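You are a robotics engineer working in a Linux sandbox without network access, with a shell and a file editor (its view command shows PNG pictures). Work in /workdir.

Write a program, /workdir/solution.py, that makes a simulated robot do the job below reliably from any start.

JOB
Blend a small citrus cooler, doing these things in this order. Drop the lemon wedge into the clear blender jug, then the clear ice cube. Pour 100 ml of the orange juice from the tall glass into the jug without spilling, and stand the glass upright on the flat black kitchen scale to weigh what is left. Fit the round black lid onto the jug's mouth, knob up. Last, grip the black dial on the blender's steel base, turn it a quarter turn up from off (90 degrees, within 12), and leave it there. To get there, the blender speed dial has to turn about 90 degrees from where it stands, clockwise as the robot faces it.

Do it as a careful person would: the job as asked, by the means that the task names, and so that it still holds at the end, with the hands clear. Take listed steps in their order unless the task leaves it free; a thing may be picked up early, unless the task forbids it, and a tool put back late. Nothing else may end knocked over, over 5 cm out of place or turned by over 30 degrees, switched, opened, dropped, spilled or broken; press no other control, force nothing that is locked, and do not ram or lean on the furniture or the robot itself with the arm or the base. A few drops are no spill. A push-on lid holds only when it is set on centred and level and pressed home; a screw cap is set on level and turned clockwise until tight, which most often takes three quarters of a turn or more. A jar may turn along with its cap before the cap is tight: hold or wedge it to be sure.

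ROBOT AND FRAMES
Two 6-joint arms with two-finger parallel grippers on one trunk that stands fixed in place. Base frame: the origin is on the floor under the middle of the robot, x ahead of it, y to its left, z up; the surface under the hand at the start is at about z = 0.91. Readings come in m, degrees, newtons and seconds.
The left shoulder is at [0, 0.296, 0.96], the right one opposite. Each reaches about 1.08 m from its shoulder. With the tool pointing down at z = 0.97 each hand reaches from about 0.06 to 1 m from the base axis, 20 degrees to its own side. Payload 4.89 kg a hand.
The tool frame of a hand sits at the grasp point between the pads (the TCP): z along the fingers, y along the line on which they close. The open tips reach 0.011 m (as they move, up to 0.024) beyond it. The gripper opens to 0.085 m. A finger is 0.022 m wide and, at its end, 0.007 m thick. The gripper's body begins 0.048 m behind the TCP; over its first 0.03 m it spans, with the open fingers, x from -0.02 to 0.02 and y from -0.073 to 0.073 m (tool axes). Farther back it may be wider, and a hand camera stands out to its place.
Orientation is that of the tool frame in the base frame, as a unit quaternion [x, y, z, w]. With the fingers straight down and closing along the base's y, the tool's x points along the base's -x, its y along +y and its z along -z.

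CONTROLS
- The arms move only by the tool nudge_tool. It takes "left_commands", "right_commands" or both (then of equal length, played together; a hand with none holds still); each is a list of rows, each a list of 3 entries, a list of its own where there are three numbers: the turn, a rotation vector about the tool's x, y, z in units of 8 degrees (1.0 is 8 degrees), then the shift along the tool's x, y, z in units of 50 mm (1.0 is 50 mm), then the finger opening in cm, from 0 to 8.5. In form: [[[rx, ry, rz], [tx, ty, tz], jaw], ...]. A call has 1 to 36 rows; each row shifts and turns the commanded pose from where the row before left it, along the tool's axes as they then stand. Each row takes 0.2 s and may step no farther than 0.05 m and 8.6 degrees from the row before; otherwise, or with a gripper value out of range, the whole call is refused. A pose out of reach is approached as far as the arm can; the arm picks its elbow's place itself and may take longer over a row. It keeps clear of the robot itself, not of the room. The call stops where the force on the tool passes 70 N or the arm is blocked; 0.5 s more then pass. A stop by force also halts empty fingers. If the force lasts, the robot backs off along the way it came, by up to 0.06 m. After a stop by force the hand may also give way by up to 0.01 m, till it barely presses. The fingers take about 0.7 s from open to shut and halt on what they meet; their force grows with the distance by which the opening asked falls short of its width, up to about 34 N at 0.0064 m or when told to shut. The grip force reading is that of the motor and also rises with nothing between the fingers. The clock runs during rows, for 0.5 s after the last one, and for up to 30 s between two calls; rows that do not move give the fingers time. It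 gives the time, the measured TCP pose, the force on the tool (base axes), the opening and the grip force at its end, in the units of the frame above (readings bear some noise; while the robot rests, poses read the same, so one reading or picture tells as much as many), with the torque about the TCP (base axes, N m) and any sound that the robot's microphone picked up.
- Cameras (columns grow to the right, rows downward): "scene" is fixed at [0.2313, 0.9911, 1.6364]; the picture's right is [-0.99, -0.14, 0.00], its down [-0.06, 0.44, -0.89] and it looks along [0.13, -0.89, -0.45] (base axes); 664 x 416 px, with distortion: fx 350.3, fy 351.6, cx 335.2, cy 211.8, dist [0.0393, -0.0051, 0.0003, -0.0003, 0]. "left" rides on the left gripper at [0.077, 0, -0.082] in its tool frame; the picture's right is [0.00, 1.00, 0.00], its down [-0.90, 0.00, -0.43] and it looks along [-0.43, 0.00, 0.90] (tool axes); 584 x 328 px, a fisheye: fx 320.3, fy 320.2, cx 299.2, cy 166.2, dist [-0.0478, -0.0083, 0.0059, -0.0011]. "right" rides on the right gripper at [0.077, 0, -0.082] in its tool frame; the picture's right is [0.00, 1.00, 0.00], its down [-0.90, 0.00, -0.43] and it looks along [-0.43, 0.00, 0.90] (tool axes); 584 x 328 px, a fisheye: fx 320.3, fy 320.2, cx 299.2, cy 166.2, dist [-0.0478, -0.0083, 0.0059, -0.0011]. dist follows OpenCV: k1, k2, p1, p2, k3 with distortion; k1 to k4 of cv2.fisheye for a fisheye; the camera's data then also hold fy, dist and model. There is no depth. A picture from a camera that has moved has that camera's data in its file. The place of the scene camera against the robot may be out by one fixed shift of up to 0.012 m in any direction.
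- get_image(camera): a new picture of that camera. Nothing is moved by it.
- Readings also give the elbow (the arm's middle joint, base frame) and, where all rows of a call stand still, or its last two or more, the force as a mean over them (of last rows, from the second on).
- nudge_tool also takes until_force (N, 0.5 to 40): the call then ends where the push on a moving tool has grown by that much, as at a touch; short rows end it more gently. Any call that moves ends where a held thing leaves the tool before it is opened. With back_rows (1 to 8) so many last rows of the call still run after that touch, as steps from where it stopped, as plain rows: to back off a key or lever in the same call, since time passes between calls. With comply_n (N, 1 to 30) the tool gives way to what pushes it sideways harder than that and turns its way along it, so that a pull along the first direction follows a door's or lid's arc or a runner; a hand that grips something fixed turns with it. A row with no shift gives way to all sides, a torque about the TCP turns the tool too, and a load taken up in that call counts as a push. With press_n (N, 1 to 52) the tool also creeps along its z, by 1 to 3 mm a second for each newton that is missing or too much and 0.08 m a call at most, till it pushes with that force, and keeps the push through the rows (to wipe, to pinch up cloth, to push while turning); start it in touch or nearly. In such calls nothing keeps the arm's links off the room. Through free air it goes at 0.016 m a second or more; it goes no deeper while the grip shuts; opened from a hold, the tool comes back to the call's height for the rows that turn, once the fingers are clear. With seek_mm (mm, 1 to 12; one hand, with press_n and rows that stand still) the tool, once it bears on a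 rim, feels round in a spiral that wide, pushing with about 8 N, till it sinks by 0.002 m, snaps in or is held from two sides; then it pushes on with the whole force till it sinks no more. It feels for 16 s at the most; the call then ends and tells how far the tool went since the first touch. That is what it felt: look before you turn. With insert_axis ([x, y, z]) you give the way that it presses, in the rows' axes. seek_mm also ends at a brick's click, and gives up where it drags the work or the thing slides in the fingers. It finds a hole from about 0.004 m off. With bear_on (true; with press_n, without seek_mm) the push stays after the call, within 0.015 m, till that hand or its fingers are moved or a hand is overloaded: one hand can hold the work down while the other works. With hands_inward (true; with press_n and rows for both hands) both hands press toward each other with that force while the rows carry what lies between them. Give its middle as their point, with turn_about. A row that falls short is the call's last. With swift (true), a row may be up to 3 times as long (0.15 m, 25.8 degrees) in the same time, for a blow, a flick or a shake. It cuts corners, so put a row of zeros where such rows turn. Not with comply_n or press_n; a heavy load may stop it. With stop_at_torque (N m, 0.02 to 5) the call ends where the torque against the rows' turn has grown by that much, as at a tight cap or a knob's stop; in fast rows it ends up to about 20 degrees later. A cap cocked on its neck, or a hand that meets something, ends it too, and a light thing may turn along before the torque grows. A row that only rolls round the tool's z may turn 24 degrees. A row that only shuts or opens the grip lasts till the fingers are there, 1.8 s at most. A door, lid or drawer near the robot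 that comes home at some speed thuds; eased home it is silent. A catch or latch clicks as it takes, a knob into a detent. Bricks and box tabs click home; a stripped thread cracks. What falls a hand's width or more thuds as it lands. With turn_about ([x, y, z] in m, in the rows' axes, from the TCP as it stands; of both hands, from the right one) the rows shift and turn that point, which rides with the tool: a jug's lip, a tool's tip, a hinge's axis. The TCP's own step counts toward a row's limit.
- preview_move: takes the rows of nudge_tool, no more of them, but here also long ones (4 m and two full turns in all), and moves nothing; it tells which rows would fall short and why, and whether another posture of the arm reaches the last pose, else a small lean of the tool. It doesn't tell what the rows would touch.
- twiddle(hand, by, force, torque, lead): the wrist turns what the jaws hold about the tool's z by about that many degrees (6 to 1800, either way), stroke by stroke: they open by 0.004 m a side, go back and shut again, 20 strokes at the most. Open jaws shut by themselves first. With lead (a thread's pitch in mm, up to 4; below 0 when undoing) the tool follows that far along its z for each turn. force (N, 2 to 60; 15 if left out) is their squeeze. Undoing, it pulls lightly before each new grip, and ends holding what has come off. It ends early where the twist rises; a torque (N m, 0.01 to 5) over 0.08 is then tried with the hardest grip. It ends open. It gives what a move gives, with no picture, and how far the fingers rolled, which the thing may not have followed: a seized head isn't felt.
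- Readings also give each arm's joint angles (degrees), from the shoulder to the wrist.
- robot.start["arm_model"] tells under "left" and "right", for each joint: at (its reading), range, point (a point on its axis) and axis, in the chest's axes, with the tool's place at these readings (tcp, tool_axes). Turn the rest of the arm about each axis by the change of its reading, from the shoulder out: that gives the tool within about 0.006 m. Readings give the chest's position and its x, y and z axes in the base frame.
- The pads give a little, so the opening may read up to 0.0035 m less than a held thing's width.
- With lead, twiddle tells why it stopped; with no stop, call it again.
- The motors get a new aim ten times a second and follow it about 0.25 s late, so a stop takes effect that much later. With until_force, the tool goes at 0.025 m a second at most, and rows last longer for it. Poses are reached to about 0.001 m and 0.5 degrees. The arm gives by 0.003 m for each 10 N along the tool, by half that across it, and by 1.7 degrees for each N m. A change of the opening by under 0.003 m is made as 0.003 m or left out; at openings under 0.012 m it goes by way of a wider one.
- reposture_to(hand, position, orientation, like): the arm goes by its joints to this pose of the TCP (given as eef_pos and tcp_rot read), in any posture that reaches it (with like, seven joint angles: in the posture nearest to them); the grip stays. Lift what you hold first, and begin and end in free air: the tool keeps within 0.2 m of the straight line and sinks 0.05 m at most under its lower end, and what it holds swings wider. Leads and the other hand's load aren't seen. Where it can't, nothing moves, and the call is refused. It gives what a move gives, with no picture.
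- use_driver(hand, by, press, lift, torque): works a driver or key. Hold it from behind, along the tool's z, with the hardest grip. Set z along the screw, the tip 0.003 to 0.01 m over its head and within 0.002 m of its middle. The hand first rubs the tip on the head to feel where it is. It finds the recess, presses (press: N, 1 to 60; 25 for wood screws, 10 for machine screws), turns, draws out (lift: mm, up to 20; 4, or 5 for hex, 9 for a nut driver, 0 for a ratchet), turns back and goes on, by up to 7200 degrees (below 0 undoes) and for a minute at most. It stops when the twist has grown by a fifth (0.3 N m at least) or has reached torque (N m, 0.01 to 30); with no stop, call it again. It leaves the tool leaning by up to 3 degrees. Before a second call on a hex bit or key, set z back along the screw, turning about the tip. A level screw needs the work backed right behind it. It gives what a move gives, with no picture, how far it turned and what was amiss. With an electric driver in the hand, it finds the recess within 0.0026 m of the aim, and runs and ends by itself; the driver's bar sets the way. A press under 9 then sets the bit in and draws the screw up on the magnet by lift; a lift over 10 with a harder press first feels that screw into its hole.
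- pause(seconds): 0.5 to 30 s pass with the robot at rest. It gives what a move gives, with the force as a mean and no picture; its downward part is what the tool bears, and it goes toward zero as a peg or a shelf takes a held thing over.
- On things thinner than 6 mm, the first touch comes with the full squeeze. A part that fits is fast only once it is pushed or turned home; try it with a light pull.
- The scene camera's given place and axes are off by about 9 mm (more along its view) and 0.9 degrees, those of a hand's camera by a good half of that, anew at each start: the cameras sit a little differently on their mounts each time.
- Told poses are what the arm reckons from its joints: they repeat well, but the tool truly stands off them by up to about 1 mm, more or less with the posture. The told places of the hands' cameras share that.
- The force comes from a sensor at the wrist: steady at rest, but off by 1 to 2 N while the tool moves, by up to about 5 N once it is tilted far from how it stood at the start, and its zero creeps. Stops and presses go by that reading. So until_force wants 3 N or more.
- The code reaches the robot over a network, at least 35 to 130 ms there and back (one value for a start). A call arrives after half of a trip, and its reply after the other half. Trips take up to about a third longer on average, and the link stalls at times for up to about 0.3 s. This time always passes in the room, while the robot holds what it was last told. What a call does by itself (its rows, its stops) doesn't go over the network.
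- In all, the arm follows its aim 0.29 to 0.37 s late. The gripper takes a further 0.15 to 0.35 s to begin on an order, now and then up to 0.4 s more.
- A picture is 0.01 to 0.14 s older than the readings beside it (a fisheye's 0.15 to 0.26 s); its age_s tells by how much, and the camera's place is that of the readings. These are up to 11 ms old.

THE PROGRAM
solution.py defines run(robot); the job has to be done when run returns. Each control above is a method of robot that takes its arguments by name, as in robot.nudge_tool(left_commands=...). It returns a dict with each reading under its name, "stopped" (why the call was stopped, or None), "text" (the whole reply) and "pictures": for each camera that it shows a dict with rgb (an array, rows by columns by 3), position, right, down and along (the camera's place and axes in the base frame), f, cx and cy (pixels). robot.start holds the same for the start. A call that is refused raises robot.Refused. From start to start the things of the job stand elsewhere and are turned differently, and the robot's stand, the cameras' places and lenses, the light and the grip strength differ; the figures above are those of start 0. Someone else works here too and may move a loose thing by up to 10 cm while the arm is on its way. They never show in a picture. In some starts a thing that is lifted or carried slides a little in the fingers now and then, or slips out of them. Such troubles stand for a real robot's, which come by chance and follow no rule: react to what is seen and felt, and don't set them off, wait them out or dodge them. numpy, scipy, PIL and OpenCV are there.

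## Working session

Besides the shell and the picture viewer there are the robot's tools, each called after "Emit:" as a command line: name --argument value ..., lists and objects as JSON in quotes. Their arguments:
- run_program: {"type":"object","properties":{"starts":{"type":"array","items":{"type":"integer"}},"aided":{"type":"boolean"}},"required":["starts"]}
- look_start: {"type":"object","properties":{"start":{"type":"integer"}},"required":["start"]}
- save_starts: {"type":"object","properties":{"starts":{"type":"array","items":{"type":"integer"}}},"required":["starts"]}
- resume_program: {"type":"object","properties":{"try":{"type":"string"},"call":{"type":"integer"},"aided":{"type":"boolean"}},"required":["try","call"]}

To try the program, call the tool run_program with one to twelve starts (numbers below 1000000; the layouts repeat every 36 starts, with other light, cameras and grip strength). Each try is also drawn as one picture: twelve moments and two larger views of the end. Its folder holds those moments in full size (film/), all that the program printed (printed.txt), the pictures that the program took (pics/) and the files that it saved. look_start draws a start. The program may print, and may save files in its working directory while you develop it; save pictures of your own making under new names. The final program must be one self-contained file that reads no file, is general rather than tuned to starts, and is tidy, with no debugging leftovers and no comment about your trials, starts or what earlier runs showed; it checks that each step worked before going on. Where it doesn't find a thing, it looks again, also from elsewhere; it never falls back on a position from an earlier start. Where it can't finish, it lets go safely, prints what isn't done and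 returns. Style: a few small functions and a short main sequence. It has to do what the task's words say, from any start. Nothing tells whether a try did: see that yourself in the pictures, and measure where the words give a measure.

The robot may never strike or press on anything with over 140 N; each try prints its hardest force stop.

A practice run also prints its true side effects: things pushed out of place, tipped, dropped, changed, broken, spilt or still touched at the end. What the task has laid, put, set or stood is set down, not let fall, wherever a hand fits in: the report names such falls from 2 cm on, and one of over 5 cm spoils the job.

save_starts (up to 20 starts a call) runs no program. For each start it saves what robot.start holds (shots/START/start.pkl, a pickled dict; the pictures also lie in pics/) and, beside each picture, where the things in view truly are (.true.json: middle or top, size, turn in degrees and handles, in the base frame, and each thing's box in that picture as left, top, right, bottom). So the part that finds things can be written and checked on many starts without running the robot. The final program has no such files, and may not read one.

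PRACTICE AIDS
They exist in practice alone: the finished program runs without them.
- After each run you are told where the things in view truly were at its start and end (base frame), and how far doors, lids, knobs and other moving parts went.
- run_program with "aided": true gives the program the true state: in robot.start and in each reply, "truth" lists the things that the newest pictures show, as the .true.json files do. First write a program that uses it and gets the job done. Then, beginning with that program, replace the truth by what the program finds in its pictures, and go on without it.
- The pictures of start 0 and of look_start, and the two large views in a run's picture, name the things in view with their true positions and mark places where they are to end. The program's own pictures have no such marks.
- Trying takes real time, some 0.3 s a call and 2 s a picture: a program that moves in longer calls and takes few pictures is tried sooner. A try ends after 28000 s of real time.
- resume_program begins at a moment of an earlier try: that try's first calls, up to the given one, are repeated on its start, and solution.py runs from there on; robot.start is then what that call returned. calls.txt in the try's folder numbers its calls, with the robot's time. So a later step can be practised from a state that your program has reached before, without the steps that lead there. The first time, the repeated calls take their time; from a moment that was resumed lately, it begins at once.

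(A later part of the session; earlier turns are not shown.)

```bash
cd /workdir; cat src/e_kitchen.py src/f_job.py
```

```text
# ---------------------------------------------------------------- the kitchen

# For each thing: how it is fitted, the least score that counts as seen, and the room that it takes.
FINDERS = {"blender": (fit_blender, 0.36, 0.0), "scale": (fit_scale, 0.3, 0.06), "lid": (fit_lid, 0.66, 0.06),
           "glass": (fit_juice, 0.42, 0.015), "lemon": (fit_lemon, 0.35, 0.0), "ice": (fit_ice, 0.2, 0.005)}

# Blocks that stand for each thing, round its own place. The blender's include the appliances beside it.
SHAPES = {
    "blender": [block((0, 0), 0.087, 1.06), block((0, 0), 0.07, JUG_TOP + 0.002),
                block((-0.09, 0), 0.018, 1.013, bottom=0.975), block((-0.08, 0), 0.004, 1.03, (0, 0.033), 0.958),
                block((0, -0.08), 0.012, 1.25, (0, 0.03), 1.115),
                block((0.125, -0.025), 0.035, COUNTER + 0.007), block((0.19, -0.065), 0.045, COUNTER + 0.007),
                block((0.118, 0.418), 0.09, 1.13), block((0.118, 0.31), 0.025, 1.11), block((0.02, 0.36), 0.02, 0.96),
                block((-0.15, 0.515), 0.045, 0.99, (0, 0.015))],
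    "scale": [block((0, 0), 0, PAN_TOP + 0.002, (0.11, 0.085))],
    "lid": [block((0, 0), LID_RADIUS + 0.001, LID_TOP), block((0, 0), 0.026, LID_TOP + 0.015)],
    "glass": [block((0, 0), GLASS_RADIUS + 0.001, COUNTER + GLASS_HEIGHT)],
    "lemon": [block((0, 0), 0.036, COUNTER + 0.025)],
    "ice": [block((0, 0), 0.016, COUNTER + ICE_SIDE)],
    "weighed glass": [block((0, 0), GLASS_RADIUS + 0.003, PAN_TOP + GLASS_HEIGHT)],
    "fitted lid": [block((0, 0), LID_RADIUS + 0.002, JUG_TOP + 0.028)]}

# The counter's front edge, the wall behind it and the tall cabinet at its right end, from the blender's nook.
EDGE, WALL, CABINET = -0.247, 0.38, -0.503
ROBOT_POST = [block((-0.11, 0), 0.04, 1.5), block((-0.06, 0), 0.1, 1.62, bottom=1.48)]


class Kitchen:
    """The two arms, and where the things stand as far as their cameras have shown."""

    def __init__(self, robot):
        self.left, self.right = self.arms = Arm(robot, "left"), Arm(robot, "right")
        self.left.other, self.right.other = self.right, self.left
        self.views = [arm.view(robot.start) for arm in self.arms]
        self.empty_views = []  # those that did not show a thing where it was believed to be
        self.places = {}
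        self.loose = ["scale", "lid", "glass", "lemon", "ice"]  # what is still on the counter
        self.juice_to_keep = None

    @property
    def blender(self):
        return self.places["blender"]

    @property
    def dial(self):
        """The middle of the dial's plate."""
        return at(self.blender - [DIAL_OUT, 0], DIAL_HEIGHT)

    @property
    def pan(self):
        """The middle of the scale's pan."""
        return at(self.places["scale"], PAN_TOP) + PAN_BEHIND * toward(self.places["scale"][2])

    def things(self, *without):
        return [np.add(part, [*place[:2], 0, 0, 0, 0, 0])
                for name, place in self.places.items() if name not in without for part in SHAPES[name]]

    def blocks(self, *without):
        """All that the arms have to keep clear of, but for the named things."""
        if "blender" not in self.places:
            return ROBOT_POST + [block((1.45, 0), 0, JUG_TOP, (1, 2))]
        x, y = self.blender
        room = [block((x + WALL + 1, 0), 0, 3, (1, 2)), block((x + EDGE + 1, y + CABINET - 1), 0, 3, (1, 1))]
        counter = [] if "counter" in without else [block((x + EDGE + 1, 0), 0, COUNTER, (1, 2))]
        return ROBOT_POST + room + counter + self.things(*without)

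    def sight(self, name, views, reach=None):
        """Tell whether the views show a thing, anywhere or within reach of its last place; if so, note where."""
        fit, least, room = FINDERS[name]
        if name == "blender":
            places = grid((0.35, 0.9, 0.006), (-0.35, 0.4, 0.006))
        else:
            places = self.blender + grid((EDGE, 0.2, 0.006), (CABINET + 0.03, 0.5, 0.006))
            places = places[distance_to(self.things(name), places @ np.eye(2, 3) + COUNTER * UP) > room]
        if reach:
            places = places[apart(places.T, self.places[name]) < reach]
        if name in ("lemon", "ice"):
            corner = self.blender + [EDGE - (0.04 if name == "lemon" else 0), CABINET]
            for view in views:
                view.counter = counter_mask(view, corner, self.things(name))
        place, score = fit(views, places)
        if score > least:
            self.places[name] = place
        return score > least

    def go_home(self, arm):
        if arm.opening < OPEN and not arm.holding:
            opening_room = arm.clearance([arm.pose], self.blocks(), OPEN)[0]
            if opening_room < 0.01:
                arm.travel(arm.home, self.blocks())
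            arm.release(OPEN)
        arm.travel(arm.home, self.blocks())

    def close_look(self, arm, target, heading, distance, *without):
        """A picture of the target from a free place with a clear line of sight, near this heading and distance."""
        self.go_home(arm.other)
        options = grid((-110, 85, 15), (32, 85, 13), (distance, distance + 0.12, 0.06))
        poses = [viewpoint(target, *option) for option in options]
        eyes = np.array([pose.p + pose.R @ CAMERA for pose in poses])
        sight_lines = target + (eyes - target)[:, None] * np.linspace(0.12, 1, 12)[:, None]
        hidden = np.maximum(0.018 - distance_to(self.things(*without) + ROBOT_POST, sight_lines).min(1), 0)
        tried = sum(np.linalg.norm(eyes - view.eye, axis=1) < 0.08 for view in self.empty_views)
        cramped = arm.clearance(poses, self.blocks()) < 0.015
        cost = np.abs(options - [heading, 56, 0]) @ [0.007, 0.01, 3] + 100 * hidden + tried + 9 * cramped
        for choice in cost.argsort()[:5]:
            with suppress(NoWay):
                arm.travel(poses[choice], self.blocks())
                return arm.look()
        raise NoWay(f"the {arm.name} hand has no place to look from")

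    def find(self, name):
        """Tell whether a thing shows anywhere on the counter; look from one more place after another until it does."""
        middle = self.places.get("blender", np.array([0.6, 0.0]))
        for ahead, turn in ((-0.12, 0), (-0.03, -40)):
            for aside, heading in ((0.04, -15), (0.16, -40), (0.28, -10), (-0.06, 0), (-0.18, -15), (-0.3, 10)):
                if self.sight(name, self.views):
                    return True
                arm = self.left if aside > 0 or self.right.flipped else self.right
                target = at(middle + [ahead, aside], COUNTER)
                with suppress(NoWay):
                    self.views.append(self.close_look(arm, target, heading + turn * arm.side, 0.33))
        return self.sight(name, self.views)

    def need(self, name):
        if not self.find(name):
            raise Trouble(f"the {name} is not to be seen")

    def overlook(self):
        """Take both hands home and bring the places of the larger things up to date."""
        for arm in sorted(self.arms, key=lambda arm: -apart(arm.pose.p, arm.home.p)):
            self.go_home(arm)
        self.views, self.empty_views = self.empty_views + [arm.look() for arm in self.arms], []
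        for name in ("scale", "lid", "glass"):
            if name in self.loose:
                self.sight(name, self.views, 0.13 if name in self.places else None)

    def inspect(self, arm, name):
        """Look at a thing from close by until a picture shows it where it is believed to be."""
        for heading in (-20, -65, 25, -35):
            before = self.places[name]
            view = self.close_look(arm, at(before, COUNTER + 0.015), heading, 0.21, name)
            if not self.sight(name, [view], 0.13):
                self.empty_views.append(view)
            elif apart(before, self.places[name]) < 0.02:
                return
        raise Trouble(f"the {name} is not where it seemed to be")

    def has_moved(self, view, name, by):
        """Tell whether the view shows the thing somewhere else; if so, note where."""
        before = self.places[name]
        if self.sight(name, [view], 0.13) and apart(before, self.places[name]) > by:
            return True
        self.places[name] = before
        return False

    def take_off_counter(self, name):
        self.places.pop(name, None)
        self.loose.remove(name)

    def put_down(self, arm):
        """Set what the hand holds back down where it was taken, and draw the fingers away."""
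        if arm.holding:
            place, blocks = arm.taken_at, self.blocks("lemon", "ice", "glass" if arm.flipped else "lid")
            arm.travel(raised(place, 0.05 + arm.slid), blocks, speed=0.1, spin=20)
            arm.feel(raised(place, -0.003), 4, speed=0.015)
        if arm.opening == 0:
            arm.release(min(max(arm.gap + 0.025, 0.044), OPEN))
            arm.follow(line(arm.pose, backed(arm.pose, 0.07), speed=0.1), until_force=10)


# ---------------------------------------------------------------- the job

JUICE_TO_POUR = 100.0
GRIP_HEIGHT = 0.07  # of the fingers over the glass's foot
CLINGING = 38.0  # ml that are still heaped behind the lip when a pour is ended
LEAST_POUR = 7.0  # ml that a second pour at the same tilt brings


def survey(kitchen):
    """Find the things, and bring both arms into their working posture on the way."""
    if kitchen.sight("blender", kitchen.views):
        for name in ("scale", "lid", "glass"):
            kitchen.sight(name, kitchen.views)
    for arm in sorted(kitchen.arms, key=lambda arm: arm.flipped):
        if arm.flipped:
            fronts = [[Pose(np.array([0.32, y * arm.side, z]), arm.pose.R)] for z in (1.44, 1.32) for y in (0.12, 0.08)]
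            arm.travel(roomiest(arm, fronts, kitchen.blocks())[0], kitchen.blocks())
            arm.change_posture(TO_HANGING_POSTURE)
        kitchen.go_home(arm)
    kitchen.views += [arm.look() for arm in kitchen.arms]
    for name in ["blender"] + kitchen.loose:
        kitchen.need(name)


def plan_pinch(kitchen, arms, name):
    """The roomiest way to take the lemon or the ice across its width: room, arm, pose and opening."""
    place, blocks, plans = kitchen.places[name], kitchen.blocks(name, "counter"), []
    options = grid((0, 359, 180 if name == "lemon" else 90), (-24, 24, 12), (-24, 36, 12), (-20, 20, 10))
    for arm, opening in product(arms, (0.056, 0.044)):
        poses = []
        for side, askew, lean, cant in options:
            axes = hanging_hand(place[2] + side + askew, lean, cant)
            lowest = max(np.abs(axes[2]) @ [0.011, gap / 2 + 0.007, tip_reach(gap)] for gap in (0.025, opening))
            poses.append(Pose(at(place[:2] - 0.012 * axes[:2, 2], COUNTER + 0.002 + lowest), axes))
        approach = [backed(pose, distance) for pose in poses for distance in (0, 0.03, 0.06, 0.09)]
        room = arm.clearance(approach, blocks, opening).reshape(len(poses), -1).min(1)
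        twist = np.abs((place[2] + options[:, 0] + options[:, 1] - arm.heading_to(place) + 180) % 360 - 180)
        awkward = options[:, 1:]**2 @ [1.5e-5, 4e-6, 6e-5] + 2e-5 * twist + 0.01 * apart(place, arm.shoulder)
        merit = np.minimum(room, 0.018) + 2 * np.minimum(room - 0.007, 0) - awkward + 0.25 * opening
        plans.append((merit.max(), room[merit.argmax()], arm, poses[merit.argmax()], opening))
    return max(plans, key=lambda plan: plan[0])[1:]


def pick_up(kitchen, name):
    """Take the lemon or the ice from the counter; gives the arm that holds it."""
    arm = plan_pinch(kitchen, kitchen.arms, name)[1]
    kitchen.inspect(arm, name)
    room, _, pinch, opening = plan_pinch(kitchen, [arm], name)
    if room < -0.003:
        raise Trouble(f"there is no room for the fingers round the {name}")
    arm.jaws(opening)
    arm.travel(backed(pinch, 0.09), kitchen.blocks())
    view = arm.look()
    if name == "lemon" and kitchen.has_moved(view, name, 0.015):
        raise Trouble(f"the {name} has been moved")
    for other in ("glass", "lid"):
        if kitchen.has_moved(view, other, 0.03) and arm.clearance([pinch], kitchen.blocks(name, "counter"))[0] < -0.003:
            raise Trouble(f"the {other} has been moved into the way")
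    arm.go(backed(pinch, 0.04), speed=0.1)
    if arm.feel(pinch, 5) and arm.distance(pinch) > 0.006:
        raise Trouble(f"the fingers met something beside the {name}")
    arm.grip(name, (0.01, 0.04), np.array([[0, 0, 0.012, 0.036]]))
    arm.go(backed(pinch, 0.09), speed=0.1)
    if not arm.holding:
        raise Trouble(f"the {name} slipped out of the fingers")
    return arm


def drop_in_jug(kitchen, name):
    arm, jug = pick_up(kitchen, name), kitchen.blender
    blocks = kitchen.blocks(name)
    poses = [Pose(at(jug, JUG_TOP + 0.035), hanging_hand(arm.heading_to(jug), lean)) for lean in (15, 30, 45)]
    over = poses[(arm.clearance([raised(pose, 0.06) for pose in poses], blocks) > 0).argmax()]
    try:
        arm.travel(raised(over, 0.05), blocks)
        arm.go(over, speed=0.1)
    except Trouble:
        if arm.holding or apart(arm.pose.p, jug) > JUG_RADIUS:
            raise
    held = arm.holding
    arm.release(0.05)
    arm.go(raised(over, 0.05))
    del kitchen.places[name]
    kitchen.overlook()
    if kitchen.sight(name, kitchen.views) if held else kitchen.find(name):
        raise Trouble(f"the {name} missed the jug")
    kitchen.take_off_counter(name)


def juice_in_glass(depth):
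    """The ml of juice that stand this deep in the upright glass."""
    return 1e6 * np.pi * depth * (bore(0)**2 + bore(0) * bore(depth) + bore(depth)**2) / 3


def tilt_for(millilitres):
    """The tilt at which so much juice just reaches the glass's lip."""
    tilts, below_rim = np.arange(5, 90, 0.5), np.linspace(0, GLASS_DEPTH, 200)
    radius = bore(GLASS_DEPTH - below_rim)
    dry = np.clip((bore(GLASS_DEPTH) - below_rim / np.tan(np.radians(tilts))[:, None]) / radius, -1, 1)
    held = 1e6 * GLASS_DEPTH * np.mean(radius**2 * (np.arccos(dry) - dry * np.sqrt(1 - dry**2)), axis=1)
    return np.interp(-millilitres, -held, tilts)


def roomiest(arm, ways, blocks, gap=None):
    """Of several ways, each a list of poses, the first that has ample room, else the one with the most."""
    room = np.array([arm.clearance(way, blocks, gap).min() for way in ways])
    if room.max() < 0:
        raise NoWay(f"there is no room for the {arm.name} hand")
    return ways[(np.minimum(room, 0.025) - np.linspace(0, 0.004, len(ways))).argmax()]


def level_approaches(place, headings):
    return [[backed(Pose(place, level_hand(heading)), distance) for distance in (0.09, 0.06, 0.03, 0)]
            for heading in headings]


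def take_glass(kitchen):
    arm = kitchen.right
    if not arm.flipped:
        kitchen.overlook()
        arm.change_posture(TO_LEVEL_POSTURE)
    for _ in range(4):
        before = kitchen.places["glass"]
        ways = level_approaches(at(before, COUNTER + GRIP_HEIGHT), sorted(range(-35, 65, 5), key=abs))
        ways = [[raised(backed(way[0], farther), 0.05)] + way for farther in (0.03, -0.01) for way in ways]
        way = roomiest(arm, ways, kitchen.blocks("glass", "counter"))
        for stand, shift in zip(way, (0.015, 0.006)):
            arm.travel(stand, kitchen.blocks())
            if not kitchen.sight("glass", [arm.look()], 0.13):
                raise Trouble("the glass is not where it seemed to be")
            if apart(before, kitchen.places["glass"]) > shift:
                break
        else:
            grasp = Pose(at(kitchen.places["glass"], COUNTER + GRIP_HEIGHT), way[0].R)
            arm.go(backed(grasp, 0.06), speed=0.1)
            if arm.feel(grasp, 4):
                raise Trouble("the fingers met something beside the glass")
            arm.grip("glass", (0.055, 0.068))
            depth, score = fit_depth(arm.look(), grasp.p - GRIP_HEIGHT * UP)
            if score > 0.4:
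                kitchen.places["glass"][2] = depth
            return arm.go(raised(grasp, 0.06), speed=0.1, ease=True)
    raise Trouble("the glass does not stay in its place")


def check_glass(arm, depth, most_slide=0.022):
    """Look at the upright glass in the hand. Juice that shows lower than this depth means that the glass has slid."""
    arm.wait(1.5)
    seeming, score = fit_depth(arm.look(), arm.pose.p - GRIP_HEIGHT * UP)
    if not arm.holding:
        raise Trouble("the glass slipped out of the fingers")
    seeming = seeming if score > 0.3 else 0.0
    arm.slid = max(depth - seeming, arm.slid)
    arm.load = np.array([[x - arm.slid, 0, 0, 0.037] for x in np.linspace(-GRIP_HEIGHT, 0.06, 8)])
    if arm.slid > most_slide:
        raise Trouble("the glass has slid down in the fingers")
    return seeming


def pouring_pose(jug, heading, slid, tilt):
    """The hand's pose that holds the glass at this tilt, its lip over the middle of the jug."""
    axes, upright = level_hand(heading, roll=tilt), np.cos(np.radians(tilt))
    lip = at(jug, JUG_TOP + 0.028 + 0.145 * upright + 0.055 * upright**4)
    return Pose(lip - axes @ [GLASS_HEIGHT - GRIP_HEIGHT - slid, GLASS_RADIUS, 0], axes)


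def tilt_and_return(arm, pose_at, first, last):
    """Tilt briskly to where the juice nears the lip, slowly on to the last tilt, wait, and come back."""
    back = last - np.cumsum([3, 6, 7, 7, 6])
    for tilts in (np.r_[np.linspace(0, first, 19)[1:], [first] * 3],
                  np.r_[np.linspace(first, last, 19)[1:], [last] * 10, back],
                  np.linspace(back[-1], 0, 15)[1:]):
        arm.move([pose_at(tilt) for tilt in tilts])


def pour(kitchen):
    """Tilt the glass to where the right amount is left in it; measure, and top up if too little has gone."""
    arm, jug = kitchen.right, kitchen.blender
    blocks, depth = kitchen.blocks("glass"), kitchen.places["glass"][2]
    if kitchen.juice_to_keep is None:
        kitchen.juice_to_keep = juice_in_glass(depth) - JUICE_TO_POUR
    depths = np.linspace(0, GLASS_DEPTH, 50)
    depth_to_keep = np.interp(kitchen.juice_to_keep, juice_in_glass(depths), depths)
    last = tilt_for(kitchen.juice_to_keep - CLINGING)
    check_glass(arm, depth)
    for top_ups in range(4):
        if juice_in_glass(depth) < kitchen.juice_to_keep + LEAST_POUR + 1:
            return
        if top_ups > 2:
            raise Trouble("too little juice has gone into the jug")
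        ways = [[pouring_pose(jug, heading, arm.slid, tilt) for tilt in range(0, 81, 10)]
                for heading in (45, 55, 35, 25, 15)]
        arm.travel(roomiest(arm, ways, blocks)[0], blocks, speed=0.12, spin=25)
        before = check_glass(arm, depth)
        pose_at = partial(pouring_pose, jug, heading_of(arm.pose.R[:, 2]), arm.slid)
        tilt_and_return(arm, pose_at, tilt_for(juice_in_glass(depth)) - 6, last)
        depth -= before - check_glass(arm, depth_to_keep, most_slide=np.inf)
        last += np.clip(tilt_for(kitchen.juice_to_keep + LEAST_POUR) - tilt_for(juice_in_glass(depth)), 0, 5)


def stand_on_scale(kitchen):
    arm, blocks = kitchen.right, kitchen.blocks("glass")
    above = GRIP_HEIGHT + arm.slid + 0.045
    stands = [[Pose(kitchen.pan - distance * toward(heading) + above * UP, level_hand(heading + 40, 7))]
              for distance in (0.28, 0.24) for heading in (-40, -30, -50)]
    with suppress(NoWay):
        arm.travel(roomiest(arm, stands, blocks)[0], blocks, speed=0.12, spin=25)
        kitchen.has_moved(arm.look(), "scale", 0.015)
    pan = kitchen.pan + GRIP_HEIGHT * UP
    ways = level_approaches(pan, (-25, -15, -35, -5, -45, 5, 15))
    way = roomiest(arm, ways, kitchen.blocks("glass", "scale", "counter"), OPEN)
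    arm.travel(raised(way[-1], arm.slid + 0.05), kitchen.blocks("glass"), speed=0.12, spin=25)
    if not arm.feel(raised(way[-1], -0.012), 4, speed=0.012) or not arm.holding:
        raise Trouble("the glass did not come to stand on the scale")
    arm.release(OPEN)
    kitchen.take_off_counter("glass")
    kitchen.loose.remove("scale")
    kitchen.places["weighed glass"] = pan
    arm.go(backed(arm.pose, 0.09), speed=0.08)
    with suppress(NoWay):
        arm.travel(raised(backed(arm.pose, 0.07), 0.03), kitchen.blocks())


def check_scale(kitchen):
    row, score = fit_juice([kitchen.right.look()], around(kitchen.pan, 0.016, 0.004), PAN_TOP)
    if score < 0.25 or apart(row, kitchen.pan) > 0.03:
        raise Trouble("the glass does not show upright on the scale")
    print(f"About {kitchen.juice_to_keep + JUICE_TO_POUR - juice_in_glass(row[2]):.0f} ml have left the glass.")


def pour_and_weigh(kitchen):
    take_glass(kitchen)
    pour(kitchen)
    stand_on_scale(kitchen)


def take_lid(kitchen):
    arm = kitchen.left
    kitchen.inspect(arm, "lid")
    headings = arm.heading_to(kitchen.blender) + np.array([0, 15, -15, 30, -30, 45, -45, -60])
    ways = [[backed(Pose(at(kitchen.places["lid"], LID_TOP + 0.0215), hanging_hand(heading, 15)), distance)
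             for distance in (0.12, 0.08, 0.05, 0)] for heading in headings]
    way = roomiest(arm, ways, kitchen.blocks("lid", "counter"), 0.075)
    arm.jaws(0.075)
    arm.travel(way[2], kitchen.blocks())
    place, score = fit_lid([arm.look()], around(kitchen.places["lid"], 0.012, 0.006))
    if score < 0.5 or apart(place, kitchen.places["lid"]) > 0.004:
        raise Trouble("the lid has been moved")
    if arm.feel(way[3], 5) and arm.distance(way[3]) > 0.005:
        raise Trouble("the fingers met something beside the lid's knob")
    rim = at(kitchen.places["lid"], COUNTER + 0.018) + 0.055 * toward(np.arange(0, 360, 30))
    arm.grip("lid's knob", (0.045, 0.057), np.c_[(rim - arm.pose.p) @ arm.pose.R, np.full(len(rim), 0.022)])
    arm.go(raised(arm.pose, 0.08), speed=0.1)


def lid_in_hand(arm, underside):
    """Where the middle of the lid's underside is in the tool's axes, from about there and a picture."""
    expected = arm.pose.p + arm.pose.R @ underside
    place, score = fit_lid([arm.look()], around(expected, 0.012, 0.006), expected[2])
    if not arm.holding:
        raise Trouble("the lid slipped out of the fingers")
    return arm.pose.R.T @ (at(place, expected[2]) - arm.pose.p) if score > 0.5 else underside


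def fit_lid_on_jug(kitchen):
    arm = kitchen.left
    kitchen.overlook()
    kitchen.sight("blender", [kitchen.close_look(arm, kitchen.dial, -10, 0.22, "blender")], 0.012)
    take_lid(kitchen)
    underside = lid_in_hand(arm, arm.taken_at.R.T @ (at(kitchen.places["lid"], COUNTER) - arm.taken_at.p))
    axes = Rotation.from_euler("z", arm.heading_to(kitchen.blender) - heading_of(arm.pose.R[:, 2]),
                               degrees=True).as_matrix() @ arm.taken_at.R
    seat = Pose(at(kitchen.blender, JUG_TOP - LID_PLUG) - axes @ underside, axes)
    arm.travel(raised(seat, 0.045), kitchen.blocks("lid"), speed=0.15)
    if not arm.feel(raised(seat, -0.01), 8, speed=0.015) or not arm.holding:
        raise Trouble("the lid did not meet the jug")
    down = (axes.T @ -UP).tolist()
    if arm.pose.p[2] > seat.p[2] + 0.006:
        arm.follow([arm.pose] * 3, press_n=15, seek_mm=6, insert_axis=down)
    arm.follow([arm.pose] * 8, press_n=25, insert_axis=down)
    if arm.pose.p[2] > seat.p[2] + 0.003:
        arm.go(raised(seat, 0.045), speed=0.05)
        raise Trouble("the lid does not go home")
    arm.release(0.075)
    kitchen.take_off_counter("lid")
    kitchen.places["fitted lid"] = kitchen.blender
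    arm.go(backed(arm.pose, 0.06), speed=0.1)


def turn_dial(kitchen):
    """Turn the dial until its stripe points a quarter turn clockwise from off."""
    arm = kitchen.right
    kitchen.go_home(kitchen.left)
    axes = level_hand(0, DIAL_SLOPE)
    turned = 0.0
    for _ in range(4):
        arm.travel(backed(Pose(kitchen.dial, axes), 0.1), kitchen.blocks())
        view = arm.look()
        kitchen.sight("blender", [view], 0.012)
        pointer, score = fit_pointer(view, kitchen.dial)
        turned = pointer if score > 0.4 else turned
        if abs(turned - 90) < 6:
            return
        plate = backed(Pose(kitchen.dial, axes), 0.017)
        arm.jaws(0.046)
        arm.go(backed(plate, 0.03), speed=0.1)
        if not arm.feel(backed(plate, -0.008), 4, speed=0.015) or arm.distance(plate) > 0.009:
            raise Trouble("the fingers did not find the dial's plate")
        arm.go(backed(arm.pose, 0.005), speed=0.03)
        arm.grip("dial", (0.028, 0.038))
        arm.taken_at = None
        roll = 90 - (turned if abs(turned) > 6 else 0)
        arm.follow(line(arm.pose, Pose(arm.pose.p, level_hand(0, DIAL_SLOPE, roll)), spin=25))
        turned = 90.0
        arm.release(0.05)
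        arm.go(Pose(backed(arm.pose, 0.01).p, axes))
        arm.go(backed(plate, 0.08), speed=0.1)
        arm.jaws(OPEN)
    raise Trouble("the dial does not stay at a quarter turn")


def persist(kitchen, step, thing, refused):
    """Do a step; after trouble put down what is held, look round anew and try again."""
    for attempt in range(5):
        try:
            if attempt:
                kitchen.overlook()
                if thing in kitchen.loose:
                    kitchen.need(thing)
                elif thing:
                    return True
            step(kitchen)
            return True
        except (Trouble, refused) as trouble:
            print(f"Trouble: {trouble}.")
            for arm in kitchen.arms:
                with suppress(Trouble, refused):
                    kitchen.put_down(arm)
    return False


def run(robot):
    kitchen = Kitchen(robot)
    steps = [("find the things", survey, None),
             ("drop the lemon wedge into the jug", partial(drop_in_jug, name="lemon"), "lemon"),
             ("drop the ice cube into the jug", partial(drop_in_jug, name="ice"), "ice"),
             ("pour the juice and stand the glass on the scale", pour_and_weigh, "glass"),
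             ("see that the glass stands on the scale", check_scale, None),
             ("fit the lid", fit_lid_on_jug, "lid"),
             ("turn the dial", turn_dial, None)]
    while steps and persist(kitchen, *steps[0][1:], robot.Refused):
        steps.pop(0)
    for arm in kitchen.arms:
        with suppress(Trouble, robot.Refused):
            kitchen.go_home(arm)
    print("Not done: " + "; ".join(what for what, *_ in steps) + "." if steps else "The job is done.")
```

```bash
cd /workdir; ls runs | tail -30; tail -60 runs/032_start457/dev.txt | cut -c1-220; cat dev/h1.py; cat dev/smoke.py
```

```text
021_start403
022_start402
023_start429
024_start408
025_start399
026_start399
027_start402
028_start408
029_start402
030_start408
031_start446
031_start447
031_start448
031_start449
031_start450
031_start452
031_start453
031_start454
032_start452
032_start455
032_start457
032_start458
032_start460
032_start461
032_start462
032_start464
032_start466
032_start467
033_start457
034_start460
360 401 pic 58 left find
360 401    fit_lid 3 [0.7105 0.1794] 0.18 err [1711.5   47.4]
365 404 pic 59 left find
365 404    fit_lid 4 [0.7109 0.1811] 0.17 err [1711.9   49.1]
370 408 pic 60 left find
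370 408    fit_lid 5 [0.7109 0.1814] 0.16 err [1711.9   49.4]
375 412  > left {} [0.3914, 0.0178, 1.1177] 0.0853 [-0.2, -0.6, -0.8] []
377 413 pic 61 left find
377 413    fit_lid 6 [0.7086 0.185 ] 0.14 err [1709.6   53. ]
382 417 pic 62 left find
382 417    fit_lid 7 [ 0.7508 -0.2489] 0.17 err [1751.8 -380.9]
387 424 pic 63 left find
387 424    fit_lid 8 [ 0.7508 -0.2496] 0.18 err [1751.8 -381.6]
392 432 pic 64 left find
392 432    fit_lid 9 [ 0.4971 -0.3966] 0.13 err [1498.1 -528.6]
397 436 pic 65 left find
397 436    fit_lid 10 [ 0.4971 -0.3966] 0.13 err [1498.1 -528.6]
402 440 pic 66 left find
402 440    fit_lid 11 [ 0.4971 -0.3966] 0.13 err [1498.1 -528.6]
407 447  > left {} [0.4443, -0.1685, 1.1776] 0.0853 [-0.4, -0.6, -1.2] []
409 448 pic 67 left find
409 448    fit_lid 12 [ 0.4971 -0.3966] 0.13 err [1498.1 -528.6]
414 454 pic 68 left find
414 454    fit_lid 13 [ 0.451  -0.4384] 0.17 err [1452.  -570.4]
419 458 pic 69 left find
419 458    fit_lid 14 [0.7439 0.1608] 0.11 err [1744.9   28.8]
419 458 PRINT Trouble: the lid is not to be seen.
424 464  > left {} [0.3205, 0.3608, 1.3399] 0.0853 [-0.2, -1.4, -0.8] []
426 466 pic 70 left overlook
428 467 pic 71 right overlook
428 467    fit_lid 2 [0.4304 0.2471] 0.11 err [1431.4  115.1]
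428 467    fit_lid 2 [0.7133 0.1775] 0.22 err [1714.3   45.5]
433 471 pic 72 left find
433 471    fit_lid 3 [0.7114 0.1798] 0.18 err [1712.4   47.8]
438 474 pic 73 left find
438 474    fit_lid 4 [0.7113 0.1816] 0.17 err [1712.3   49.6]
443 477 pic 74 left find
443 477    fit_lid 5 [ 0.4881 -0.3942] 0.17 err [1489.1 -526.2]
448 482 pic 75 left find
448 482    fit_lid 6 [0.7107 0.1841] 0.14 err [1711.7   52.1]
453 485 pic 76 left find
453 485    fit_lid 7 [ 0.4981 -0.3953] 0.15 err [1499.1 -527.3]
458 493 pic 77 left find
458 493    fit_lid 8 [0.799  0.1919] 0.11 err [1800.    59.9]
463 500 pic 78 left find
463 500    fit_lid 9 [ 0.4876 -0.3951] 0.12 err [1488.6 -527.1]
468 504 pic 79 left find
468 504    fit_lid 10 [ 0.4876 -0.3951] 0.12 err [1488.6 -527.1]
473 508 pic 80 left find
473 508    fit_lid 11 [ 0.4876 -0.3951] 0.12 err [1488.6 -527.1]
478 517 pic 81 left find
478 517    fit_lid 12 [ 0.4876 -0.3951] 0.12 err [1488.6 -527.1]
483 524 pic 82 left find
483 524    fit_lid 13 [ 0.4518 -0.4396] 0.18 err [1452.8 -571.6]
488 527 pic 83 left find
488 527    fit_lid 14 [0.7454 0.1614] 0.11 err [1746.4   29.4]
488 527 PRINT Trouble: the lid is not to be seen.
493 534  > left {} [0.3202, 0.3608, 1.3401] 0.0853 [-0.2, -1.5, -0.7] []
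493 534 PRINT Not done: fit the lid; turn the dial.
493 534 end


import pickle, time, traceback
class Dev:
    def __init__(s, robot):
        s.r=robot; s.start=robot.start; s.Refused=robot.Refused; s.T={}; s.log=[]; s.last=robot.start; s.n=0; s.out=open('dev.txt','w'); s.note(robot.start)
    def say(s,*a): print('%d %.0f'%(s.n,s.last['t']),*a,file=s.out,flush=True)
    def note(s,rep):
        if 'left_eef_pos' in rep: s.last=rep
        for t in rep.get('truth') or []: s.T[t['name']]=t
        for cam,pic in (rep.get('pictures') or {}).items():
            if cam=='scene': continue
            tag='/'.join(f.name for f in traceback.extract_stack() if f.name in STEPS)
            s.log.append(dict(tag=tag,hand=cam,pic=dict(pic,rgb=np.asarray(pic['rgb'],np.uint8)),p=s.last[cam+'_eef_pos'],q=s.last[cam+'_tcp_rot'],gap=s.last[cam+'_finger_gap'],t=s.last['t'],truth=dict(s.T)))
            s.say('pic',len(s.log)-1,cam,tag)
        return rep
    def __getattr__(s,n):
        def call(**k):
            s.n+=1; rep=s.note(getattr(s.r,n)(**k))
            extra=[l for l in rep['text'].split('\n') if l and not l.startswith(('left_','right_','chest','t:','left joints','right joints','taken'))]
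            opts={a:b for a,b in k.items() if a in('until_force','press_n','seek_mm')}
            if n=='preview_move':
                if 'short' in rep['text']: s.say(' PREVIEW',rep['text'])
                return rep
            h='left' if 'left_commands' in k else 'right'
            if extra or opts or (n=='nudge_tool' and len(k[h+'_commands'])==1): s.say(' >',h,opts,rep.get(h+'_eef_pos'),rep.get(h+'_finger_gap'),rep.get(h+'_wrist_force'),[e[:130] if "by as much" in e else e for e in extra])
            return rep
        return call
    def save(s):
        with open('log.pkl','wb') as f: pickle.dump(s.log,f)
STEPS='check_scale survey find inspect has_moved overlook drop_in_jug take_glass check_glass pick_up stand_on_scale fit_lid_on_jug lid_in_hand turn_dial'.split()
np.set_printoptions(precision=4,suppress=True,linewidth=200)
def trace(dev):
    import builtins
    g=globals(); names=dict(lemon='lemon wedge',ice='ice cube',juice='tall glass',lid='blender lid')
    def wrap(n):
        f=g[n]
        def w(*a,**k):
            r=f(*a,**k); e=''
            if n[4:] in names and names[n[4:]] in dev.T and r[0] is not None: e='err %s'%((r[0][:2]-dev.T[names[n[4:]]]['centre'][:2])*1000).round(1)
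            if n=='plan_pinch': dev.say('  ',n,round(r[0],4),r[1].name,r[2].p,r[2].R[:,2].round(2),r[2].R[:,0].round(2),r[3])
            else: dev.say('  ',n,len(a[0]) if isinstance(a[0],list) else '',*((r[0],round(r[1],2)) if isinstance(r,tuple) else (r,)),e)
            return r
        g[n]=w
    for n in 'fit_blender fit_scale fit_lid fit_juice fit_lemon fit_ice fit_pointer plan_pinch fit_depth juice_in_glass'.split(): wrap(n)
    for k,v in FINDERS.items(): FINDERS[k]=(g[v[0].__name__],*v[1:])
    g['print']=lambda *a,**k:(builtins.print(*a,**k) if k else (builtins.print(*a),dev.say('PRINT',*a)))
job=run
def run(robot):
    dev=Dev(robot); trace(dev)
    try: job(dev)
    finally: dev.say('end'); dev.save()
"whole job on the mock, with the finders replaced by the truth"
import sys,time
exec(open('data.py').read())
import mock
exec(open('h1.py').read()) if 'dev' in sys.argv else None
def smoke(n):
    r=mock.Mock(n); T=r.T; B=np.array(T['blender speed dial']['pivot'][:2])+[0.081,0]
    TR=dict(blender=B,scale=np.r_[B+[-0.022,-0.32],0],lid=np.array(T['blender lid']['centre'][:2]),glass=np.r_[T['tall glass']['centre'][:2],0.0805],
        lemon=lemon_truth(T['lemon wedge']),ice=np.r_[T['ice cube']['centre'][:2],T['ice cube'].get('yaw',0)])
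    g=globals(); gone=set(); state=dict(d=[0.0805,0.0805,0.0805,0.044],p=[0,90])
    def sight(self,name,views,reach=None):
        if name in('lemon','ice') and name not in self.places and name in gone: return False
        gone.add(name); self.places[name]=TR[name]; return True
    Kitchen.sight=sight; Arm.view=lambda s,r:None
    g['fit_depth']=lambda *a:(state['d'].pop(0),0.6); g['fit_pointer']=lambda *a:(state['p'].pop(0),0.7)
    g['fit_juice']=lambda v,pl,b:(np.r_[pl.mean(0),0.041],0.6); g['fit_lid']=lambda v,pl,b=0:(pl.mean(0),0.7)
    feel=Arm.feel
    def f(s,goal,force,speed=0.025):
        touch=speed<0.02
        feel(s,Pose(goal.p-0.01*unit(goal.p-s.pose.p)*touch*.8,goal.R),force,speed); return touch
    Arm.feel=f; t=time.time(); print('start',n,end=' ')
    run(r); print('   sim',round(r.st['t']),'cpu',round(time.time()-t),flush=True); Arm.feel=feel
for n in sys.argv[1:]:
    if n.isdigit(): smoke(int(n))
```

```bash
cd /workdir; sed -n 200,240p runs/032_start457/calls.txt | cut -c1-200; cat dev/w6.py; cat dev/ed.py; cat dev/r7.py
```

```text
200 223.4 s preview_move
201 224.6 s nudge_tool
202 225.6 s pause
203 225.7 s get_image
204 225.8 s preview_move
205 228.8 s nudge_tool
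206 231.1 s nudge_tool
207 231.2 s preview_move
208 232.9 s nudge_tool
209 234.0 s pause
210 234.0 s get_image
211 234.3 s preview_move
212 234.4 s preview_move
213 240.5 s nudge_tool
214 240.6 s preview_move
215 241.5 s nudge_tool
216 241.6 s preview_move
217 245.4 s nudge_tool
218 245.4 s preview_move
219 262.8 s nudge_tool
220 262.8 s preview_move
221 265.1 s nudge_tool
222 265.2 s preview_move
223 266.7 s nudge_tool
224 266.8 s preview_move
225 267.7 s nudge_tool
226 267.9 s preview_move
227 268.0 s preview_move
228 275.9 s nudge_tool
229 277.8 s nudge_tool
230 277.9 s preview_move
231 281.9 s nudge_tool
232 283.2 s nudge_tool
233 283.3 s preview_move
234 286.8 s nudge_tool
235 288.1 s nudge_tool
236 288.2 s preview_move
237 288.3 s preview_move
238 290.8 s nudge_tool
239 291.9 s pause
240 291.9 s get_image
exec(open('data.py').read())
def fit_lid(views, places):
    def outline(view, rows):
        base = rows[:, 2:] if rows.shape[1] > 2 else COUNTER
        return drum_outline(view, rows[:, :2], (LID_RADIUS, base + 0.0123), (LID_RADIUS, base + 0.0218), (20, 0, 24))
    return best_fit(agreement(views, "shade", outline, 0.2), places, [0.002] * places.shape[1])
V=[]
for run in sorted(f.split('/')[-2] for f in glob.glob('/workdir/runs/03[12]*/log.pkl')):
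    V+=[v for v in load(run) if v.tag.endswith('lid_in_hand')]
for run,src in (('033_start457','032_start457'),('034_start460','032_start460')):
    e=pickle.load(open(f'/workdir/runs/{run}/log2.pkl','rb'))[0]
    v=View(e['pic'],pose_of(e),e['gap'],load(src)[1].mount if load(src)[1].hand=='left' else load(src)[0].mount); v.T={t['name']:t for t in e['truth']}; v.run=run; v.raw=e['pic']['rgb']; V.append(v)
ims=[]
for v in V:
    c=np.array(v.T['blender lid']['centre'])-[0,0,0.0195]
    r,s=fit_lid([v],c+[0.003,-0.002,0.003]+grid((-0.008,0.008,0.002),(-0.008,0.008,0.002),(-0.012,0.004,0.002)))
    print(v.run,((r-c)*1000).round(1),round(s,2),(v.pose.R.T@(c-v.pose.p)).round(4),v.T['blender lid']['tilt'])
    if v in V[-2:]: ims.append(draw(v,[drum_outline(v, r[None, :2], (LID_RADIUS, r[2] + 0.0123), (LID_RADIUS, r[2] + 0.0218), (20, 0, 24))[0]],1.3))
cv2.imwrite('v.png',np.hstack(ims))
def sub(f,*pairs):
    f='/workdir/'+f; s=open(f).read()
    for a,b in zip(pairs[::2],pairs[1::2]):
        assert s.count(a)==1,(f,a,s.count(a)); s=s.replace(a,b)
    open(f,'w').write(s)
import pickle
def run(robot):
    log=[]
    def shot():
        r=robot.pause(seconds=0.5); p=robot.get_image(camera='left'); log.append(dict(pic=p['pictures']['left'],p=r['left_eef_pos'],q=r['left_tcp_rot'],gap=r['left_finger_gap'],truth=p.get('truth')))
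    shot(); pickle.dump(log,open('log2.pkl','wb'))
```

```bash
cd /workdir; awk '$1>=185 && $1<=245' runs/032_start457/dev.txt | cut -c1-330; for r in 032_start460 032_start458 032_start461 032_start462; do echo == $r; grep -n -A14 "lid_in_hand" runs/$r/dev.txt | cut -c1-260 | head -14; done
```

```text
185 213 pic 28 left fit_lid_on_jug/overlook
187 214 pic 29 right fit_lid_on_jug/overlook
187 214    fit_lid 2 [0.5035 0.3337] 0.95 err [-0.5 -0.3]
192 218 pic 30 left fit_lid_on_jug
192 218    fit_blender 1 [0.5992 0.0696] 0.47 
197 222 pic 31 left fit_lid_on_jug/inspect
197 222    fit_lid 1 [0.5035 0.3339] 0.91 err [-0.5 -0.1]
198 223  > left {} [0.4785, 0.3427, 1.0302] 0.0751 [0.1, -0.9, 0.0] []
203 226 pic 32 left fit_lid_on_jug
203 226    fit_lid 1 [0.5041 0.3337] 0.89 err [ 0.1 -0.3]
205 229  > left {'until_force': 5} [0.5036, 0.3341, 0.9559] 0.0751 [0.1, -1.1, -0.1] []
206 231  > left {} [0.5038, 0.3342, 0.958] 0.0507 [-0.9, -1.3, 3.8] []
210 234 pic 33 left fit_lid_on_jug/lid_in_hand
210 234    fit_lid 1 [0.504  0.3334] 0.78 err [-0.   0.4]
215 242  > left {} [0.5984, 0.0704, 1.3456] 0.0504 [-0.2, -1.2, -1.5] []
217 245  > left {'until_force': 8} [0.5977, 0.0709, 1.3075] 0.0504 [0.0, -1.0, -0.4] ["stopped in row 16 (left hand): the force on the tool changed by as much as was asked; the commanded pose now lies on the row's lin"]
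219 263  > left {'press_n': 15, 'seek_mm': 6} [0.5972, 0.0651, 1.3079] 0.0504 [2.2, 2.3, 6.4] ['the left tool went since the first touch: [-0.0002, -0.0059, 0.0003]']
221 265  > left {'press_n': 25} [0.5967, 0.0661, 1.3076] 0.0499 [4.0, 2.4, 22.6] []
225 268  > left {} [0.5979, 0.0704, 1.3465] 0.0499 [-0.2, -1.6, -1.7] []
225 268 PRINT Trouble: the lid does not go home.
231 282  > left {'until_force': 4} [0.5044, 0.3345, 0.9646] 0.0499 [0.4, -0.8, 0.6] ["stopped in row 17 (left hand): the force on the tool changed by as much as was asked; the commanded pose now lies on the row's lin"]
232 283  > left {} [0.5044, 0.3344, 0.9647] 0.0757 [0.1, -1.1, -0.7] []
234 287  > left {'until_force': 10} [0.4868, 0.3411, 1.0323] 0.0757 [0.0, -1.1, -0.6] []
235 288  > left {} [0.4868, 0.3411, 1.0323] 0.0853 [0.1, -1.1, -0.6] []
240 292 pic 34 left overlook
242 293 pic 35 right overlook
242 293    fit_lid 2 [0.5052 0.3341] 0.94 err [-0.8  0.1]
242 293    fit_lid 2 [0.5052 0.3341] 0.94 err [-0.8  0.1]
244 294 pic 36 left fit_lid_on_jug/overlook
== 032_start460
101:173 192 pic 27 left fit_lid_on_jug/lid_in_hand
102-173 192    fit_lid 1 [0.4392 0.4212] 0.76 err [-0.8 -0.8]
103-178 203  > left {'until_force': 8} [0.5993, 0.0707, 1.3003] 0.052 [-0.9, 0.1, 1.4] ["stopped in row 19 (left hand): the force on the tool changed by as much as was asked; the commanded pose now lies on the row's lin"]
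104-180 205  > left {'press_n': 25} [0.5988, 0.0707, 1.3001] 0.052 [3.6, 1.3, 24.8] []
105-181 207  > left {} [0.5991, 0.0707, 1.3001] 0.0748 [-0.3, -0.2, 0.7] []
106-185 209  > left {} [0.5841, 0.0762, 1.3575] 0.0748 [0.2, 0.2, -0.3] []
107-186 211  > left {} [0.5837, 0.0762, 1.3577] 0.0847 [0.0, 0.2, -0.4] []
108-194 217 pic 28 right turn_dial
109-194 217    fit_blender 1 [0.6022 0.0698] 0.61 
110-194 217    fit_pointer  1.25 0.81 
111-195 219  > right {} [0.4179, 0.0702, 1.0002] 0.0462 [2.3, -0.5, 3.1] []
112-199 223  > right {'until_force': 4} [0.5032, 0.0694, 0.995] 0.0462 [1.7, 0.1, 2.5] ["stopped in row 12 (right hand): the force on the tool changed by as much as was asked; the commanded pose now lies on the row's li"]
113-201 224  > right {} [0.4981, 0.0694, 0.9959] 0.0462 [2.6, -0.3, 3.0] []
114-202 226  > right {} [0.4978, 0.0697, 0.9951] 0.034 [2.5, 0.3, 2.5] []
== 032_start458
124:212 239 pic 34 left fit_lid_on_jug/lid_in_hand
125-212 239    fit_lid 1 [0.5529 0.3385] 0.78 err [-0.1 -0.5]
126-217 250  > left {'until_force': 8} [0.6508, 0.1199, 1.3007] 0.0507 [-0.3, 1.0, 0.8] ["stopped in row 19 (left hand): the force on the tool changed by as much as was asked; the commanded pose now lies on the row's lin"]
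127-219 253  > left {'press_n': 25} [0.6504, 0.12, 1.3007] 0.0507 [3.5, -1.7, 24.1] []
128-220 255  > left {} [0.6503, 0.12, 1.3007] 0.0753 [-0.1, 0.8, -0.3] []
129-224 258  > left {} [0.6343, 0.124, 1.3591] 0.0753 [-0.5, 1.1, -0.7] []
130-225 259  > left {} [0.6343, 0.1239, 1.3591] 0.085 [-0.2, 0.8, -0.6] []
131-233 266 pic 35 right turn_dial
132-233 266    fit_blender 1 [0.6523 0.1201] 0.62 
133-233 266    fit_pointer  1.25 0.86 
134-234 268  > right {} [0.4686, 0.1194, 0.9999] 0.0464 [-0.2, 3.5, -2.5] []
135-238 273  > right {'until_force': 4} [0.5529, 0.1204, 0.9951] 0.0464 [-1.6, 3.2, -2.2] ["stopped in row 13 (right hand): the force on the tool changed by as much as was asked; the commanded pose now lies on the row's li"]
136-240 274  > right {} [0.5476, 0.12, 0.9951] 0.0464 [-0.3, 3.6, -2.5] []
137-241 275  > right {} [0.5476, 0.12, 0.9951] 0.0339 [-0.3, 4.0, -2.1] []
== 032_start461
100:171 197 pic 27 left fit_lid_on_jug/lid_in_hand
101-171 197    fit_lid 1 [0.4504 0.3566] 0.75 err [-0.6 -0.4]
102-176 208  > left {'until_force': 8} [0.5987, 0.0709, 1.3007] 0.0512 [-0.3, 0.1, 1.1] ["stopped in row 19 (left hand): the force on the tool changed by as much as was asked; the commanded pose now lies on the row's lin"]
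103-178 210  > left {'press_n': 25} [0.5984, 0.0711, 1.3005] 0.0512 [3.7, -1.3, 24.6] []
104-179 212  > left {} [0.5983, 0.071, 1.3005] 0.0753 [-0.6, -0.7, -0.2] []
105-183 215  > left {} [0.5827, 0.0774, 1.3586] 0.0753 [0.2, -0.9, -0.9] []
106-184 216  > left {} [0.5828, 0.0773, 1.3585] 0.0851 [0.4, -0.6, -1.0] []
107-192 223 pic 28 right turn_dial
108-192 223    fit_blender 1 [0.6013 0.07  ] 0.66 
109-192 223    fit_pointer  -1.25 0.84 
110-193 225  > right {} [0.4193, 0.0699, 0.9999] 0.0465 [0.5, -1.0, 1.1] []
111-197 229  > right {'until_force': 4} [0.5028, 0.0697, 0.9949] 0.0465 [-0.2, -1.3, 1.2] ["stopped in row 12 (right hand): the force on the tool changed by as much as was asked; the commanded pose now lies on the row's li"]
112-199 230  > right {} [0.4981, 0.0703, 0.9952] 0.0465 [0.4, -1.1, 0.6] []
113-200 232  > right {} [0.4979, 0.0698, 0.9951] 0.0339 [0.0, -3.2, 0.6] []
== 032_start462
100:171 190 pic 27 left fit_lid_on_jug/lid_in_hand
101-171 190    fit_lid 1 [0.5082 0.2612] 0.84 err [ 0.2 -0.8]
102-176 202  > left {'until_force': 8} [0.5989, 0.0704, 1.3004] 0.052 [-0.4, 0.5, 0.4] ["stopped in row 19 (left hand): the force on the tool changed by as much as was asked; the commanded pose now lies on the row's lin"]
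103-178 204  > left {'press_n': 25} [0.5987, 0.0703, 1.3002] 0.052 [2.3, 1.3, 24.0] []
104-179 206  > left {} [0.599, 0.0703, 1.3002] 0.0757 [0.4, 0.2, 0.1] []
105-183 209  > left {} [0.5834, 0.0762, 1.3576] 0.0757 [0.1, 0.6, 0.0] []
106-184 210  > left {} [0.583, 0.0762, 1.358] 0.0851 [0.1, 0.4, -0.1] []
107-192 216 pic 28 right turn_dial
108-192 216    fit_blender 1 [0.5998 0.0704] 0.68 
109-192 216    fit_pointer  0.0 0.85 
110-193 218  > right {} [0.4174, 0.0699, 0.9996] 0.0465 [1.7, 0.3, 0.6] []
111-197 222  > right {'until_force': 4} [0.5027, 0.0704, 0.9947] 0.0465 [0.5, 1.0, 0.9] ["stopped in row 13 (right hand): the force on the tool changed by as much as was asked; the commanded pose now lies on the row's li"]
112-199 223  > right {} [0.498, 0.0707, 0.9958] 0.0465 [1.9, 0.7, 1.1] []
113-200 225  > right {} [0.498, 0.0699, 0.9956] 0.034 [2.8, -0.2, 0.8] []
```

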